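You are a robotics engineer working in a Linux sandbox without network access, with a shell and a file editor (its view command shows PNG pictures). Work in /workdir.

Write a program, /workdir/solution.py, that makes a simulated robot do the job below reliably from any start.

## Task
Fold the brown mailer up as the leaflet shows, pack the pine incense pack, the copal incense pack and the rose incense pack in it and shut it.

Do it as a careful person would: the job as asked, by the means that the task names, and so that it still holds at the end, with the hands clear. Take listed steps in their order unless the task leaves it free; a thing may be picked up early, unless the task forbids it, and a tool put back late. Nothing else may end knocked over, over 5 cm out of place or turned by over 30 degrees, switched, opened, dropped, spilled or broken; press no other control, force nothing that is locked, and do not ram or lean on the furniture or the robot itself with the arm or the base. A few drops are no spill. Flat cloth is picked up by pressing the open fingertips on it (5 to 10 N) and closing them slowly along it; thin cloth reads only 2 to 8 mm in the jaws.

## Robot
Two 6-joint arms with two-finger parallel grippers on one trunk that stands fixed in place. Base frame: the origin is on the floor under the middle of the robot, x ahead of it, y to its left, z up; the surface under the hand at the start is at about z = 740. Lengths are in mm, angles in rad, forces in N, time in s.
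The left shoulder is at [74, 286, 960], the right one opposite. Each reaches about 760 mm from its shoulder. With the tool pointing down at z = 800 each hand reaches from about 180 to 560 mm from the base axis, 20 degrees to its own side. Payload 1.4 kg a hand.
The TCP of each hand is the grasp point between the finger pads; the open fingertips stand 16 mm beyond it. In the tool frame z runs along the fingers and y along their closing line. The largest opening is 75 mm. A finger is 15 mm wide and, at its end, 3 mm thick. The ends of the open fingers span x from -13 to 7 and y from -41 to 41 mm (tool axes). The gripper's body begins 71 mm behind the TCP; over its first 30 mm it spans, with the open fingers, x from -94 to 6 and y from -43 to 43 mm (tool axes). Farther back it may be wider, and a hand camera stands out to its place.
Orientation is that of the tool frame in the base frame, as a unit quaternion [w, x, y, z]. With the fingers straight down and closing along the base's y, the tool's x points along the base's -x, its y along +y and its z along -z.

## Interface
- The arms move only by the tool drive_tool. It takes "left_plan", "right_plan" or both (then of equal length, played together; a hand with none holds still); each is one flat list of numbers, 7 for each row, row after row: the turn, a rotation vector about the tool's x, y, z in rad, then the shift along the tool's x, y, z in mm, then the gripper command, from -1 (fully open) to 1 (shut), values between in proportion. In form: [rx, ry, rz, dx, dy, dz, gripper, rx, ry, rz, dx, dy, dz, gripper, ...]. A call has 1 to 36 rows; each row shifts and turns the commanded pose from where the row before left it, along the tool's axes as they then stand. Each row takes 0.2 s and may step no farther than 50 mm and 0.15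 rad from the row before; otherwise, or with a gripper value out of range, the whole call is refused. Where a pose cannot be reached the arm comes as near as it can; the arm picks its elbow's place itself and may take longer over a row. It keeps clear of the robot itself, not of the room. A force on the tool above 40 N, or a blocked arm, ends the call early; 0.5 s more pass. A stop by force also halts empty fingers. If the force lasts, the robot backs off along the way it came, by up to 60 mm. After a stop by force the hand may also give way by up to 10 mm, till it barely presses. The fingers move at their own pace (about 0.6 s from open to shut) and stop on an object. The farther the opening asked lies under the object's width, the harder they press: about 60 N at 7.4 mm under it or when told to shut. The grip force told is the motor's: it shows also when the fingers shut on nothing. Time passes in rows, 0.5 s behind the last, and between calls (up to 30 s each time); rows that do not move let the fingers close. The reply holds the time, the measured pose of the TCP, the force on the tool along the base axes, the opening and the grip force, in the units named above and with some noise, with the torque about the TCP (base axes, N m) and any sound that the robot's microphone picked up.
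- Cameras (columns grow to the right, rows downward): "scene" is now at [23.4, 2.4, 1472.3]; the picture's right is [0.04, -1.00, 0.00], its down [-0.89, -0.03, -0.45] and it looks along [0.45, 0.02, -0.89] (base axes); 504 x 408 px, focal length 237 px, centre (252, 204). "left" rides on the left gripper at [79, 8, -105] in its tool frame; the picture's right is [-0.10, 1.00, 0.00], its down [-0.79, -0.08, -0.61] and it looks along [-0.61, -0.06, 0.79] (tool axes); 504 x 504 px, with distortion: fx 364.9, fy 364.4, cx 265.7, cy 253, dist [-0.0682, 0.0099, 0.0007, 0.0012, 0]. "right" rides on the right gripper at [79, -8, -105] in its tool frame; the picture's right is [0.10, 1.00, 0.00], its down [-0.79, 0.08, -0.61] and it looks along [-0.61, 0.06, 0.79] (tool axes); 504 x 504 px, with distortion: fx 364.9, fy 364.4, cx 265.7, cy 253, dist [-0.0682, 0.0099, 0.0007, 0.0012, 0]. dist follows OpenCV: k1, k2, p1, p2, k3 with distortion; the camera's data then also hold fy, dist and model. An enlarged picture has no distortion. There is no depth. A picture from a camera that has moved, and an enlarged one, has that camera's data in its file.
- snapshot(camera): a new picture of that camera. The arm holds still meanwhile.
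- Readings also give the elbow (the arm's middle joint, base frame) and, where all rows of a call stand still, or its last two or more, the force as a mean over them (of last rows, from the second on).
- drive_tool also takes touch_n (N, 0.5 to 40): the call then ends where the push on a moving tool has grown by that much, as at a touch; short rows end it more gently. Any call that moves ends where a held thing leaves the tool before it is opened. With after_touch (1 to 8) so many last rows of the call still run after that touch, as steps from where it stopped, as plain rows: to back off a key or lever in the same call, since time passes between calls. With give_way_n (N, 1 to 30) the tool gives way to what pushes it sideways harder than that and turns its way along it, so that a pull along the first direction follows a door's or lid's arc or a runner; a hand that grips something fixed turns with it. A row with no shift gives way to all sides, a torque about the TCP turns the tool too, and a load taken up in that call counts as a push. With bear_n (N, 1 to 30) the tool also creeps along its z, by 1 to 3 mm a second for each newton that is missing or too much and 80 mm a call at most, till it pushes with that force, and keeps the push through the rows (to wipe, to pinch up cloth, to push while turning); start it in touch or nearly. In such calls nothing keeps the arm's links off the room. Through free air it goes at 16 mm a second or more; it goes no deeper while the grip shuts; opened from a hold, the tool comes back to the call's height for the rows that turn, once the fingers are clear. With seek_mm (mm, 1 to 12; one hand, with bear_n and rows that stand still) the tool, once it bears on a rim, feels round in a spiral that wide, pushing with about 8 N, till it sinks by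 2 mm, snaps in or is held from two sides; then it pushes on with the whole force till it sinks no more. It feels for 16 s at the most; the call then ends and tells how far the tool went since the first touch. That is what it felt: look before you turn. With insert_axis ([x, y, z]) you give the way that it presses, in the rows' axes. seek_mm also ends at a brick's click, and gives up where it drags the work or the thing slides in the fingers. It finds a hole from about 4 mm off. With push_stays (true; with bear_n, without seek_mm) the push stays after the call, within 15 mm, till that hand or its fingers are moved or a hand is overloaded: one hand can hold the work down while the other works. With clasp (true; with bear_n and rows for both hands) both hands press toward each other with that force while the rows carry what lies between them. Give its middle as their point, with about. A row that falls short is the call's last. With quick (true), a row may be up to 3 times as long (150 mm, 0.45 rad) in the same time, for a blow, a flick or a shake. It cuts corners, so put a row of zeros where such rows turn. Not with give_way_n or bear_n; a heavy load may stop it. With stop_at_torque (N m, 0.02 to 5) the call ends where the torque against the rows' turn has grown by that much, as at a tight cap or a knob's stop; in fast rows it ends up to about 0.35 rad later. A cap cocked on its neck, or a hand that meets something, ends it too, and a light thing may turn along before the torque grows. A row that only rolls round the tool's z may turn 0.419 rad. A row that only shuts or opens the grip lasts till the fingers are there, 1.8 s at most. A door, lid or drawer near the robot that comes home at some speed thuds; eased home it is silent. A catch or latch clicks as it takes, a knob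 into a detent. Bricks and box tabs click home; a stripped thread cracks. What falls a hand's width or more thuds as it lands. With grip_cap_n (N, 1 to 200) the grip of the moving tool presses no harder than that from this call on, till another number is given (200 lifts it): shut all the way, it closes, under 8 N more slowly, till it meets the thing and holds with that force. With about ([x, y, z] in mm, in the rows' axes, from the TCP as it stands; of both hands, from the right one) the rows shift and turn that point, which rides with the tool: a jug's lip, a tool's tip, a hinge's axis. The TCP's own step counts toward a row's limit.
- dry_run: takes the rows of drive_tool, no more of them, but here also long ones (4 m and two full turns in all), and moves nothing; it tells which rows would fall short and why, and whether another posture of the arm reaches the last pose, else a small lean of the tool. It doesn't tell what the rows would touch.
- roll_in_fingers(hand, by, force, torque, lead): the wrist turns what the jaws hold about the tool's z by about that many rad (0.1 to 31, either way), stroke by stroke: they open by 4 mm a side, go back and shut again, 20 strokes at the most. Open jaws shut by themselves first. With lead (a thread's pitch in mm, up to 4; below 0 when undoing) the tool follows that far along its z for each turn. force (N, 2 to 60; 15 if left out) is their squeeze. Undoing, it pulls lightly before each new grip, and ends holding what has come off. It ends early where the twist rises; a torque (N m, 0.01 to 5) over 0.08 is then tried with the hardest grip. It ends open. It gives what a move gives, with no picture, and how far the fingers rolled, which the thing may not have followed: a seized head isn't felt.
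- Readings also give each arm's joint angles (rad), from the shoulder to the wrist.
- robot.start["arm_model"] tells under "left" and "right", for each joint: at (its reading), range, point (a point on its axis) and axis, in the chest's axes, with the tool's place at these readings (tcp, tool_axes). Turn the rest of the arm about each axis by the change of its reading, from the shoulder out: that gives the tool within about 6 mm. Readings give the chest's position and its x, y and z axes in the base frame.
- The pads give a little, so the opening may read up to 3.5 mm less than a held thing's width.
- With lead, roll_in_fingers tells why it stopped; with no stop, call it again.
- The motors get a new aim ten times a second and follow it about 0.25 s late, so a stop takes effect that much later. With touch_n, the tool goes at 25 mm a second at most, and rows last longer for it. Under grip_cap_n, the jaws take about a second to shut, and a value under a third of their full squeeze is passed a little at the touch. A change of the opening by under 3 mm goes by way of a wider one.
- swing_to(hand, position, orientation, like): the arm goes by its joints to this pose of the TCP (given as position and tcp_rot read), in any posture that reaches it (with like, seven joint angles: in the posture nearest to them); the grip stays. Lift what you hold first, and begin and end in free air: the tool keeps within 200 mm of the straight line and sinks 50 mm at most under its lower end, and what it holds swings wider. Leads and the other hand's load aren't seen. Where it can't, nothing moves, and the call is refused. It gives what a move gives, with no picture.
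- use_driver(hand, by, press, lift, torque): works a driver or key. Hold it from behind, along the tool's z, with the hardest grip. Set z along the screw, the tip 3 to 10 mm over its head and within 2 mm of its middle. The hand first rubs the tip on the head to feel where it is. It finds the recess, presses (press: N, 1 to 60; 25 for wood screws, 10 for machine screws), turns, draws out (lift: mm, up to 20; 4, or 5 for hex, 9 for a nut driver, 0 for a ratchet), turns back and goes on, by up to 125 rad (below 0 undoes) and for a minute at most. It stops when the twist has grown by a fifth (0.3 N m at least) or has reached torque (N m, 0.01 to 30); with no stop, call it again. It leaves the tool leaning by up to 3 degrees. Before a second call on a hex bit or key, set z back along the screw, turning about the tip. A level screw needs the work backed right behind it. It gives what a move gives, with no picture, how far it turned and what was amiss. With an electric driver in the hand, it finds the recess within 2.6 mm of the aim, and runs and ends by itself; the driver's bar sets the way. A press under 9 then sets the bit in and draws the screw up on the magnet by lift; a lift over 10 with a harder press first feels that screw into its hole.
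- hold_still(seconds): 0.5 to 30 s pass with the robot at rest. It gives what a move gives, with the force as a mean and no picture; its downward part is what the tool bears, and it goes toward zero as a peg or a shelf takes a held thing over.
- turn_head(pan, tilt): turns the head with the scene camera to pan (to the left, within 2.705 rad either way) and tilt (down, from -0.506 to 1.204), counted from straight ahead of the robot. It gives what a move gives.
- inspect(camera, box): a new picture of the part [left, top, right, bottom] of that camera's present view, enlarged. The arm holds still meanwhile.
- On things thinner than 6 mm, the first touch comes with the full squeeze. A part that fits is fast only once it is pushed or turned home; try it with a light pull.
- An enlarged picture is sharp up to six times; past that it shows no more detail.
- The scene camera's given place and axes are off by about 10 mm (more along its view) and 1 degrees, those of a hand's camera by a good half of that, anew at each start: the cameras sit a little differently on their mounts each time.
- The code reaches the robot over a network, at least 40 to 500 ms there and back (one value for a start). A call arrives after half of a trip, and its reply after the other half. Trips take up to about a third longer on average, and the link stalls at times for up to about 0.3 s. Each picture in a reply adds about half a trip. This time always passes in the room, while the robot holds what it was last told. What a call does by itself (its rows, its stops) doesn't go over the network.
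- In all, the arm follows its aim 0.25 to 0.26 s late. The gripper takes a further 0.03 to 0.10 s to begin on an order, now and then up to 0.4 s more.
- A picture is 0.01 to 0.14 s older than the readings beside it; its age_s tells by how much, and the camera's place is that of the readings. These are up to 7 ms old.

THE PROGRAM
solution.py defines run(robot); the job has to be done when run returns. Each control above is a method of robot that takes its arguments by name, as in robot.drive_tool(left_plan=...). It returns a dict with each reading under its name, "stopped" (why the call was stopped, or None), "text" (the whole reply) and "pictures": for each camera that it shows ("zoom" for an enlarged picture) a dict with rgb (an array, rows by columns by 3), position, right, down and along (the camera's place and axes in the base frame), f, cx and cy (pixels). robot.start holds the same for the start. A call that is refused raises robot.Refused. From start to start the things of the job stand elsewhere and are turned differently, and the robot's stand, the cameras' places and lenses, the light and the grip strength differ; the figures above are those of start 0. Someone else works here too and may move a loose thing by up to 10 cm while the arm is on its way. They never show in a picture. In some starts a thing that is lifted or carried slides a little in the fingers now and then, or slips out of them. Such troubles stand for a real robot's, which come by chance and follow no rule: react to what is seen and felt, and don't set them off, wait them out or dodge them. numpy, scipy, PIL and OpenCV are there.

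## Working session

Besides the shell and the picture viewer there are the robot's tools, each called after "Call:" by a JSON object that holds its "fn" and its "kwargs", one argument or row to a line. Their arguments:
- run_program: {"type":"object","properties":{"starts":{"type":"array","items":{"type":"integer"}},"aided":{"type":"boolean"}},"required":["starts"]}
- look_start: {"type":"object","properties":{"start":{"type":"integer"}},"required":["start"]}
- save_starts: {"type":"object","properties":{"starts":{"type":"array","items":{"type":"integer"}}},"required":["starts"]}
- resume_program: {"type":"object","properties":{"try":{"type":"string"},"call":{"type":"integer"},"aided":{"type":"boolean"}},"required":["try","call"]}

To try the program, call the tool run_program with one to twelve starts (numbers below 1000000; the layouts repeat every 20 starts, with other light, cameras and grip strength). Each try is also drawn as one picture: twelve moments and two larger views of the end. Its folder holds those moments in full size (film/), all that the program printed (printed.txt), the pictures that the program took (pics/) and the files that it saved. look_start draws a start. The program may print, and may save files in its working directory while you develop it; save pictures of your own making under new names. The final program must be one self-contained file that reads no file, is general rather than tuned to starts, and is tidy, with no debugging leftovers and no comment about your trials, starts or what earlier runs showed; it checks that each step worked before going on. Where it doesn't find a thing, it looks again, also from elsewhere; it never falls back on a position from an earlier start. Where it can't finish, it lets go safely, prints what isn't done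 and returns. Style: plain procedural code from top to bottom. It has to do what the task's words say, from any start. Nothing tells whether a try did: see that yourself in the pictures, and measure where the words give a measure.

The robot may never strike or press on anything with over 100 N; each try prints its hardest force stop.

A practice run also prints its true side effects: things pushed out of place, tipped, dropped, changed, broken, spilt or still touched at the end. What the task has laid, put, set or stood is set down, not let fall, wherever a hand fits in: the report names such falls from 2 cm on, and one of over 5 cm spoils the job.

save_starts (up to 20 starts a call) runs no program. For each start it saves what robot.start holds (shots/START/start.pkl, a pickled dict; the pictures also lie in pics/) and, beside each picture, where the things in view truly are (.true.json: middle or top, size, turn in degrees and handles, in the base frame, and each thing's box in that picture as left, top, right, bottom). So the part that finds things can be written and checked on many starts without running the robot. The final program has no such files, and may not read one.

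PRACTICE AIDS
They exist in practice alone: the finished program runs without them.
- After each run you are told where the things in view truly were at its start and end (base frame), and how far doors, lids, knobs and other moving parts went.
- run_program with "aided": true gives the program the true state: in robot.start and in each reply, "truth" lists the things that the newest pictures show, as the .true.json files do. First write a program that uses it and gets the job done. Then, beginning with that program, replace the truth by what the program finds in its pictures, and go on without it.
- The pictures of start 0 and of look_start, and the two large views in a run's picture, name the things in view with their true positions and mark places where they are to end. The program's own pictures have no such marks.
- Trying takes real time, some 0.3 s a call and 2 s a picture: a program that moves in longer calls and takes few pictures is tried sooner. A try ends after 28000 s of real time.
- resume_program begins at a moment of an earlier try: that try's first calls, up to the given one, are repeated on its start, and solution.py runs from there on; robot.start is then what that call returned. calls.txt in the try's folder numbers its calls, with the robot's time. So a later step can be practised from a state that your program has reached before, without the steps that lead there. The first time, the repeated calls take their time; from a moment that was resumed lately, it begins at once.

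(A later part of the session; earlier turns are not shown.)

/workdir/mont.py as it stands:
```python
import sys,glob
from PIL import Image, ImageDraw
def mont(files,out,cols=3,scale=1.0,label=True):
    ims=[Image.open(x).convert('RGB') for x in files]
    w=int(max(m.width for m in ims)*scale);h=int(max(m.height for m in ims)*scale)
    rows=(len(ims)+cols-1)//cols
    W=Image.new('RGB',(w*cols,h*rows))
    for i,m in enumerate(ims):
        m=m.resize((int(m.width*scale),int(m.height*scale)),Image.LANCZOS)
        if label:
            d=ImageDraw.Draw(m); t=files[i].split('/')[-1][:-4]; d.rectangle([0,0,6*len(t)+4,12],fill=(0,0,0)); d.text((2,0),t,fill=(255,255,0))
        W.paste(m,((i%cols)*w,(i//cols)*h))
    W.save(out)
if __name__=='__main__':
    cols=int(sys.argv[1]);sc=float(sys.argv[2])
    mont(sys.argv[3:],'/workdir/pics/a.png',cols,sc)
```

Call:
{"fn": "run_program", "kwargs": {
  "starts": [3,4,7],
  "aided": true
}}

```text
start 3: the program ran to its end; ended at 188 s after 117 calls; force stops 0; side effects: order mailer is still touched; picture: runs/036_start3/film.png
truly, at the start (base frame, mm): brown mailer middle [362.0, -10.0, 741.0], turned -93.0 degrees; pine incense pack middle [450.0, 313.0, 748.0], turned -72.0 degrees; brown mailer inside top [366.0, -10.0, 743.0], turned -93.0 degrees; copal incense pack middle [530.0, -226.0, 748.0], turned -79.0 degrees; rose incense pack middle [392.0, -311.0, 748.0], turned -89.0 degrees; brown mailer right inner wall middle [352.0, -236.0, 741.0], turned to -0.0 degrees (shut 90.0, open 0.0); brown mailer right wall top middle [353.0, -198.0, 741.0], turned to -0.0 degrees (shut 90.0, open 0.0); brown mailer right outer wall middle [355.0, -159.0, 741.0], turned to -0.0 degrees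 (shut 90.0, open 0.0); brown mailer right back ear middle [437.0, -145.0, 741.0], turned to 0.0 degrees (shut 90.0, open 0.0); brown mailer right front ear middle [275.0, -137.0, 741.0], turned to -0.0 degrees (shut 90.0, open 0.0); brown mailer right lid wing middle [519.0, -145.0, 741.0], turned to 0.0 degrees (shut 90.0, open 0.0); mould wall middle [377.0, -455.0, 763.0], turned -90.0 degrees; blue t-shirt middle [489.0, 640.0, 742.0], its own corners (two of the hem, then the upper outer ends) [[229.0, 822.0, 742.0], [229.0, 458.0, 743.0], [616.0, 365.0, 743.0], [616.0, 915.0, 743.0]], the middle of its top edge [713.0, 640.0, 742.0], 100% lying open; mould wall middle [346.0, -455.0, 763.0], turned -90.0 degrees; mould wall middle [408.0, -455.0, 763.0], turned -90.0 degrees; mould wall middle [315.0, -455.0, 763.0], turned -90.0 degrees
truly, at the end (base frame, mm): brown mailer middle [360.0, -12.0, 741.0], turned -92.0 degrees; pine incense pack middle [450.0, 313.0, 748.0], turned -72.0 degrees; brown mailer inside top [364.0, -12.0, 743.0], turned -92.0 degrees; copal incense pack middle [530.0, -226.0, 748.0], turned -79.0 degrees; rose incense pack middle [392.0, -311.0, 748.0], turned -89.0 degrees; brown mailer front wall middle [296.0, -9.0, 773.0], turned to 61.6 degrees (shut 90.0, open 0.0); brown mailer back wall middle [424.0, -14.0, 773.0], turned to 62.0 degrees (shut 90.0, open 0.0); brown mailer right front ear middle [292.0, -140.0, 771.0], turned to 0.1 degrees (shut 90.0, open 0.0); brown mailer left outer wall middle [366.0, 137.0, 742.0], turned to 0.2 degrees (shut 90.0, open 0.0); brown mailer left front ear middle [302.0, 121.0, 771.0], turned to 0.2 degrees (shut 90.0, open 0.0); brown mailer left back ear middle [428.0, 116.0, 771.0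], turned to 0.1 degrees (shut 90.0, open 0.0); brown mailer right inner wall middle [352.0, -235.0, 755.0], turned to 21.9 degrees (shut 90.0, open 0.0); brown mailer right wall top middle [353.0, -200.0, 742.0], turned to -0.2 degrees (shut 90.0, open 0.0); brown mailer lid middle [463.0, -16.0, 844.0], turned to -1.1 degrees (shut 90.0, open 0.0); brown mailer left wall top middle [367.0, 176.0, 742.0], turned to -0.1 degrees (shut 90.0, open 0.0); brown mailer right outer wall middle [355.0, -161.0, 742.0], turned to 0.1 degrees (shut 90.0, open 0.0)
truly, parts that move: brown mailer right inner wall turns from 90 (shut) to 0 (open) degrees: -0 at the start, -0 to 51.3 on the way, 21.9 at the end; brown mailer right wall top turns from 90 (shut) to 0 (open) degrees: -0 at the start, -1 to 5 on the way, -0.2 at the end; brown mailer right outer wall turns from 90 (shut) to 0 (open) degrees: -0 at the start, -0.2 to 0.3 on the way, 0.1 at the end; brown mailer right back ear turns from 90 (shut) to 0 (open) degrees: 0 at the start, -2.4 to 16.5 on the way, 6.5 at the end; brown mailer right front ear turns from 90 (shut) to 0 (open) degrees: -0 at the start, -0 to 0.1 on the way, 0.1 at the end; brown mailer right lid wing turns from 90 (shut) to 0 (open) degrees: 0 at the start, -42.6 to 10.5 on the way, -20.3 at the end; brown mailer left inner wall turns from 90 (shut) to 0 (open) degrees: -0 at the start, -0.1 to -0 on the way, -0.1 at the end; brown mailer left wall top turns from 90 (shut) to 0 (open) degrees: -0 at the start, -0.1 to -0 on the way, -0.1 at the end
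2 -12 741 yaw -93 tilt 0
liftB 75s | B=23.6 Lo=0.7 Ri=22.1 | 362 -12 741 yaw -92 tilt 0
   !! the left forearm leant on something, up to 5 N
   push back short 16.3 miss [-15.6   4.2  12.1] [10.4, 0.3, -4.3] [-3.1  0.1 -1.8]
   !! the left forearm leant on something, up to 6 N
   push back short 14.2 miss [-13.5   4.   12.2] [10.1, -2.2, -2.0] [-6.1  0.2 -1.7]
   !! the left forearm leant on something, up to 6 N
   push back short 10.8 miss [-10.    4.4  12.8] [9.2, -3.5, -0.9] [-9.1  0.3 -1.5]
   !! the left forearm leant on something, up to 7 N
      peek | B=87.9 Lo=0.7 Rw=10.5 TUCK=-14.6 | 360 -13 741 yaw -94 tilt 0
   !! the left forearm leant on something, up to 7 N
lidup 92s | B=41.1 Lo=0.7 LID=0.9 Rw=1.2 | 360 -13 741 yaw -94 tilt 0
   push back short -1.9 miss [-8.1  9.7 18.8] [8.6, -3.7, 2.6] [-6.5  0.2 -9.4]
      peek | B=131.0 LID=-8.9 Ri=22.0 Rw=-42.6 | 364 -11 741 yaw -92 tilt 0
pushB 103s | B=62.3 Rbe=1.3 Ri=22.0 Rw=-19.1 | 364 -11 741 yaw -92 tilt 0
B 109s | Ri=22.0 | 364 -11 741 yaw -92 tilt 0
   locate [ 2.  -0.   0.9] 222 119
   pinch gaps [66.2, 65.9, 65.9, 65.9]
      peek | B=58.3 F=41.5 Rbe=1.3 Ri=22.0 Rw=-19.1 | 361 -11 741 yaw -92 tilt 0
liftF 134s | Ri=22.0 | 361 -11 741 yaw -92 tilt 0
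   locate [-3.2 -0.4 -0.2] 206 112
   push front short -20.3 miss [-19.3   0.6  -6.5] [-5.2, 0.3, -1.4] [10.  -0.2 -0.9]
      peek | B=58.2 F=89.9 Rbe=1.3 | 361 -11 741 yaw -92 tilt 0
pushF 153s | B=58.2 F=43.5 Rbe=1.3 | 361 -11 741 yaw -92 tilt 0
   push front short 1.0 miss [ 7.1  5.  10.6] [-6.8, 5.2, 9.4] [  9.7  -0.2 -14.1]
      peek | B=58.2 F=116.8 Rbe=1.2 | 361 -11 741 yaw -92 tilt 0
pushF 163s | B=58.2 F=61.8 Rbe=1.2 | 361 -12 741 yaw -92 tilt 0
F 169s | Ri=21.9 | 361 -12 741 yaw -92 tilt 0
   locate [ 0.1 -0.1  0. ] 207 65
   push right back ear short 1.0 miss [-24.5  11.    5.8] [-0.5, -3.9, 0.4] [ 5.3  4.8 -3.2]
      peek | B=81.1 F=61.8 LID=-1.1 Rbe=7.9 Ri=21.9 Rw=-28.3 | 361 -12 741 yaw -92 tilt 0
earB 185s | B=62.0 F=61.7 LID=-1.1 Rbe=6.5 Ri=21.9 Rw=-20.3 | 360 -12 741 yaw -92 tilt 0
   !! right hand out of reach, approached as far as the arm can: row 1 (row 1: the arm would meet the robot's body; short by 20.0 mm and 0.0 rad)
 left aim [ 0. 35.  6.] at [-5.6 42.2 -0.6] F [-0.6, 1.3, 27.9] gap 0.0  
 right aim [ -96.1 -179.4   94.6] at [ -96.1 -179.4   94.6] F [0.0, -1.3, 1.2] gap 0.0  
abort 188s | B=62.0 F=61.6 LID=-1.1 Ri=21.9 | 360 -12 741 yaw -92 tilt 0
EXC Failed('drive') [('main', 1128), ('push_ear', 981), ('drive', 1085)]

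start 4: the program ran to its end; ended at 45 s after 27 calls; force stops 0; side effects: order mailer is still touched; picture: runs/036_start4/film.png
truly, at the start (base frame, mm): brown mailer middle [353.0, -4.0, 741.0], turned -89.0 degrees; pine incense pack middle [460.0, 311.0, 748.0], turned -107.0 degrees; brown mailer inside top [357.0, -3.0, 743.0], turned -89.0 degrees; copal incense pack middle [556.0, -210.0, 748.0], turned -102.0 degrees; rose incense pack middle [509.0, -299.0, 748.0], turned 102.0 degrees; mould wall middle [315.0, -455.0, 763.0], turned -90.0 degrees; mould wall middle [346.0, -455.0, 763.0], turned -90.0 degrees; mould wall middle [377.0, -455.0, 763.0], turned -90.0 degrees; mould wall middle [408.0, -455.0, 763.0], turned -90.0 degrees; rammer middle [446.0, -455.0, 771.0], turned -90.0 degrees; parts rack middle [420.0, -455.0, 749.0], turned -90.0 degrees; rammer middle [486.0, -455.0, 771.0], turned -90.0 degrees; brown mailer left front ear middle [270.0, 126.0, 741.0], turned to -0.0 degrees (shut 90.0, open 0.0); brown mailer front wall middle [271.0, -5.0, 741.0], turned to -0.0 degrees (shut 90.0, open 0.0); rammer middle [526.0, -455.0, 771.0], turned -90.0 degrees; brown mailer left outer wall middle [351.0, 145.0, 741.0], turned to -0.0 degrees (shut 90.0, open 0.0)
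truly, at the end (base frame, mm): brown mailer middle [354.0, -5.0, 741.0], turned -89.0 degrees; pine incense pack middle [460.0, 311.0, 748.0], turned -107.0 degrees; brown mailer inside top [358.0, -5.0, 743.0], turned -89.0 degrees; copal incense pack middle [556.0, -210.0, 748.0], turned -102.0 degrees; rose incense pack middle [509.0, -299.0, 748.0], turned 102.0 degrees; brown mailer right back ear middle [438.0, -134.0, 742.0], turned to 0.0 degrees (shut 90.0, open 0.0); brown mailer front wall middle [271.0, -7.0, 742.0], turned to 0.1 degrees (shut 90.0, open 0.0); brown mailer right outer wall middle [357.0, -154.0, 742.0], turned to 0.0 degrees (shut 90.0, open 0.0); brown mailer right lid wing middle [520.0, -130.0, 742.0], turned to -0.0 degrees (shut 90.0, open 0.0); brown mailer back wall middle [437.0, -4.0, 741.0], turned to 0.0 degrees (shut 90.0, open 0.0); brown mailer right wall top middle [358.0, -193.0, 742.0], turned to -0.1 degrees (shut 90.0, open 0.0); brown mailer left outer wall middle [351.0, 144.0, 742.0], turned to 0.0 degrees (shut 90.0, open 0.0); brown mailer left front ear middle [270.0, 124.0, 742.0], turned to 0.0 degrees (shut 90.0, open 0.0); brown mailer right inner wall middle [358.0, -229.0, 754.0], turned to 20.9 degrees (shut 90.0, open 0.0); brown mailer left back ear middle [433.0, 127.0, 742.0], turned to 0.0 degrees (shut 90.0, open 0.0); brown mailer lid middle [518.0, -2.0, 742.0], turned to 0.1 degrees (shut 90.0, open 0.0)
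truly, parts that move: brown mailer left front ear turns from 90 (shut) to 0 (open) degrees: -0 at the start, -0 to -0 on the way, 0 at the end; brown mailer front wall turns from 90 (shut) to 0 (open) degrees: -0 at the start, -0 to 0.1 on the way, 0.1 at the end; brown mailer left outer wall turns from 90 (shut) to 0 (open) degrees: -0 at the start, -0 to -0 on the way, 0 at the end; brown mailer left inner wall turns from 90 (shut) to 0 (open) degrees: -0 at the start, -0 to -0 on the way, 0 at the end; brown mailer right inner wall turns from 90 (shut) to 0 (open) degrees: -0 at the start, -0 to 49.9 on the way, 20.9 at the end; brown mailer left wall top turns from 90 (shut) to 0 (open) degrees: -0 at the start, -0 to -0 on the way, 0 at the end; brown mailer right wall top turns from 90 (shut) to 0 (open) degrees: -0 at the start, -0.8 to 1.4 on the way, -0.1 at the end; brown mailer right outer wall turns from 90 (shut) to 0 (open) degrees: -0 at the start, -0.1 to 0.2 on the way, 0 at the end
   pinch gaps [69.5, 69.4, 68.8, 65.3]
      peek | Ri=49.9 | 354 -5 742 yaw -89 tilt 0
strip 24s | Ri=20.9 Rt=-0.8 | 354 -4 742 yaw -89 tilt 0
   locate [-1.1  0.  -0. ] 258 116
   !! stopped in row 4 (right hand): the held thing left the tool; the commanded pose is now the measured one
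 left aim [-7. 14.  6.] at [-5.1 12.4  8.6] F [1.9, -0.8, 0.0] gap 0.0 stopped in row 4 (right hand): the held thing left the tool; the commanded pose is now the measured one 
 right aim [  80.2 -120.3   12.1] at [  80.2 -120.3   12.1] F [-3.8, -2.7, 3.0] gap 50.8 stopped in row 4 (right hand): the held thing left the tool; the commanded pose is now the measured one 
abort 45s | Ri=20.9 | 354 -5 741 yaw -89 tilt 0
EXC Failed('drive') [('main', 1116), ('lift_back', 917), ('lift', 902), ('pinch_up', 846)]

start 7: the program ran to its end; ended at 89 s after 49 calls; force stops 0; side effects: order mailer is still touched; picture: runs/036_start7/film.png
truly, at the start (base frame, mm): brown mailer middle [365.0, 4.0, 741.0], turned -93.0 degrees; pine incense pack middle [396.0, 336.0, 748.0], turned -79.0 degrees; brown mailer inside top [369.0, 4.0, 743.0], turned -93.0 degrees; copal incense pack middle [611.0, -210.0, 748.0], turned -64.0 degrees; rose incense pack middle [531.0, -310.0, 748.0], turned 91.0 degrees; mould wall middle [315.0, -455.0, 763.0], turned -90.0 degrees; mould wall middle [346.0, -455.0, 763.0], turned -90.0 degrees; brown mailer left front ear middle [290.0, 138.0, 741.0], turned to -0.0 degrees (shut 90.0, open 0.0); mould wall middle [377.0, -455.0, 763.0], turned -90.0 degrees; brown mailer front wall middle [282.0, 8.0, 741.0], turned to 0.0 degrees (shut 90.0, open 0.0); mould wall middle [408.0, -455.0, 763.0], turned -90.0 degrees; brown mailer left outer wall middle [372.0, 153.0, 741.0], turned to -0.0 degrees (shut 90.0, open 0.0); brown mailer left wall top middle [374.0, 192.0, 741.0], turned to -0.0 degrees (shut 90.0, open 0.0); rammer middle [446.0, -455.0, 771.0], turned -90.0 degrees; parts rack middle [420.0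, -455.0, 749.0], turned -90.0 degrees; brown mailer left inner wall middle [375.0, 230.0, 741.0], turned to -0.0 degrees (shut 90.0, open 0.0)
truly, at the end (base frame, mm): brown mailer middle [364.0, 3.0, 741.0], turned -93.0 degrees; pine incense pack middle [396.0, 336.0, 748.0], turned -79.0 degrees; brown mailer inside top [368.0, 2.0, 743.0], turned -93.0 degrees; copal incense pack middle [611.0, -210.0, 748.0], turned -64.0 degrees; rose incense pack middle [531.0, -310.0, 748.0], turned 91.0 degrees; brown mailer front wall middle [282.0, 6.0, 742.0], turned to 0.0 degrees (shut 90.0, open 0.0); brown mailer back wall middle [448.0, -1.0, 742.0], turned to 0.1 degrees (shut 90.0, open 0.0); brown mailer right back ear middle [440.0, -132.0, 742.0], turned to 0.6 degrees (shut 90.0, open 0.0); brown mailer left outer wall middle [371.0, 151.0, 742.0], turned to 0.0 degrees (shut 90.0, open 0.0); brown mailer left front ear middle [289.0, 137.0, 742.0], turned to 0.0 degrees (shut 90.0, open 0.0); brown mailer right outer wall middle [358.0, -146.0, 742.0], turned to 0.1 degrees (shut 90.0, open 0.0); brown mailer left back ear middle [452.0, 129.0, 742.0], turned to 0.0 degrees (shut 90.0, open 0.0); brown mailer right lid wing middle [522.0, -133.0, 742.0], turned to -0.0 degrees (shut 90.0, open 0.0); brown mailer right wall top middle [356.0, -185.0, 742.0], turned to -0.3 degrees (shut 90.0, open 0.0); brown mailer right inner wall middle [354.0, -221.0, 754.0], turned to 21.7 degrees (shut 90.0, open 0.0); brown mailer left wall top middle [373.0, 190.0, 742.0], turned to -0.0 degrees (shut 90.0, open 0.0)
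truly, parts that move: brown mailer left front ear turns from 90 (shut) to 0 (open) degrees: -0 at the start, -0 to -0 on the way, 0 at the end; brown mailer front wall turns from 90 (shut) to 0 (open) degrees: 0 at the start, 0 to 0 on the way, 0 at the end; brown mailer left outer wall turns from 90 (shut) to 0 (open) degrees: -0 at the start, -0 to -0 on the way, 0 at the end; brown mailer left wall top turns from 90 (shut) to 0 (open) degrees: -0 at the start, -0 to -0 on the way, -0 at the end; brown mailer left inner wall turns from 90 (shut) to 0 (open) degrees: -0 at the start, -0 to -0 on the way, -0 at the end; brown mailer right inner wall turns from 90 (shut) to 0 (open) degrees: -0 at the start, -0 to 49.4 on the way, 21.7 at the end; brown mailer right wall top turns from 90 (shut) to 0 (open) degrees: -0 at the start, -0.6 to 0.4 on the way, -0.3 at the end; brown mailer right outer wall turns from 90 (shut) to 0 (open) degrees: -0 at the start, -0.1 to 0.1 on the way, 0.1 at the end
   pinch gaps [69.1, 68.8, 65.9, 65.6]
      peek | Ri=49.4 | 364 2 742 yaw -93 tilt 0
strip 26s | Ri=21.8 | 364 3 742 yaw -93 tilt 0
   locate [-1.6 -0.1  0.1] 224 104
   pinch gaps [68.5, 68.5, 52.8]
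      peek | Ri=21.7 | 364 3 741 yaw -93 tilt 0
   pinch gaps [66.2, 66.2, 52.8]
      peek | Ri=21.7 | 364 3 741 yaw -93 tilt 0
   pinch gaps [67.5, 67.5, 53.1]
      peek | Ri=21.7 | 364 3 741 yaw -93 tilt 0
EXC Failed('the back wall could not be raised') [('main', 1116), ('lift_back', 917), ('lift', 909)]
```

```bash
cd /workdir; head -12 runs/036_start3/printed.txt; ls runs/036_start3/pics/*zoom.png | tr '\n' ' ' | sed 's/runs\/036_start3\/pics\///g'; python3 mont.py 3 0.9 $(ls runs/036_start3/pics/*zoom.png | sed -n '7p;9p;11p;14p;19p;23p')
```

```text
   pinch gaps [71.8, 71.6, 71.0, 68.3]
      peek | Ri=51.3 Rt=1.0 | 361 -12 742 yaw -92 tilt 0
strip 24s | Ri=22.2 Rt=-0.9 | 361 -11 742 yaw -93 tilt 0
   locate [-1.6  0.1  0.1] 251 113
   pinch gaps [70.2, 69.9, 60.2, 14.6]
      peek | B=3.0 Ri=22.2 | 361 -11 741 yaw -93 tilt 0
   pinch gaps [71.3, 71.3, 66.4, 66.2]
      peek | B=60.6 LID=-0.9 Rbe=-2.4 Ri=22.2 | 362 -12 741 yaw -93 tilt 0
liftB 75s | B=23.6 Lo=0.7 Ri=22.1 | 362 -12 741 yaw -92 tilt 0
   !! the left forearm leant on something, up to 5 N
   push back short 16.3 miss [-15.6   4.2  12.1] [10.4, 0.3, -4.3] [-3.1  0.1 -1.8]
   !! the left forearm leant on something, up to 6 N
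013_zoom.png 018_zoom.png 019_zoom.png 036_zoom.png 050_zoom.png 053_zoom.png 062_zoom.png 066_zoom.png 071_zoom.png 074_zoom.png 078_zoom.png 079_zoom.png 090_zoom.png 095_zoom.png 096_zoom.png 108_zoom.png 111_zoom.png 118_zoom.png 122_zoom.png 125_zoom.png 126_zoom.png 136_zoom.png 139_zoom.png 142_zoom.png 
```

View /workdir/pics/a.png

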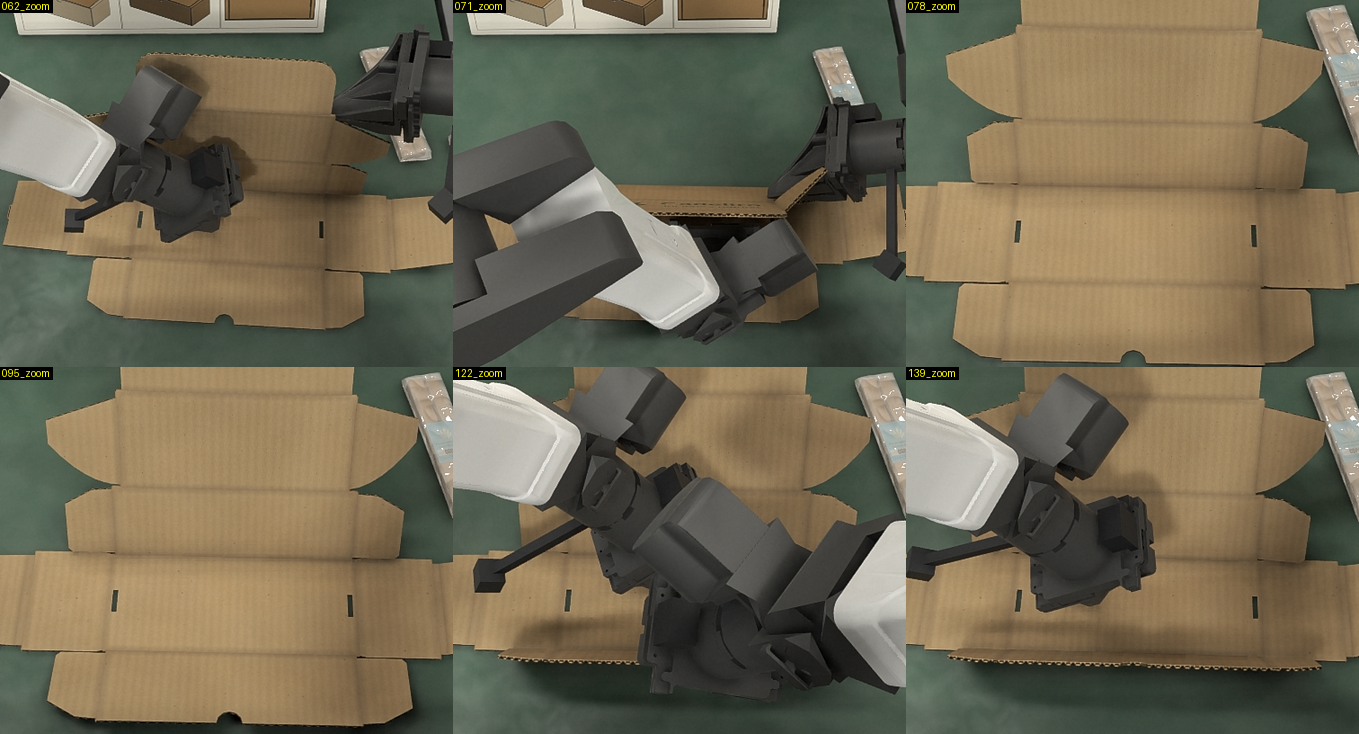

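```bash
cd /workdir; ls; wc -l src/*.py e.py fake.py
```

```text
__pycache__
cal0.py
clr.py
clrfit.py
e.py
fake.py
geo.py
hs.py
k0.py
kin.py
mk.sh
mont.py
pics
rect.py
runs
shots
solution.py
src
start0
state
t.py
tab.py
vis0.py
  138 src/a_math.py
  230 src/b_see.py
  216 src/c_arm.py
   83 src/d_cal.py
   88 src/dev.py
   64 src/e_track.py
  286 src/f_fold.py
   24 e.py
  125 fake.py
 1254 total
```

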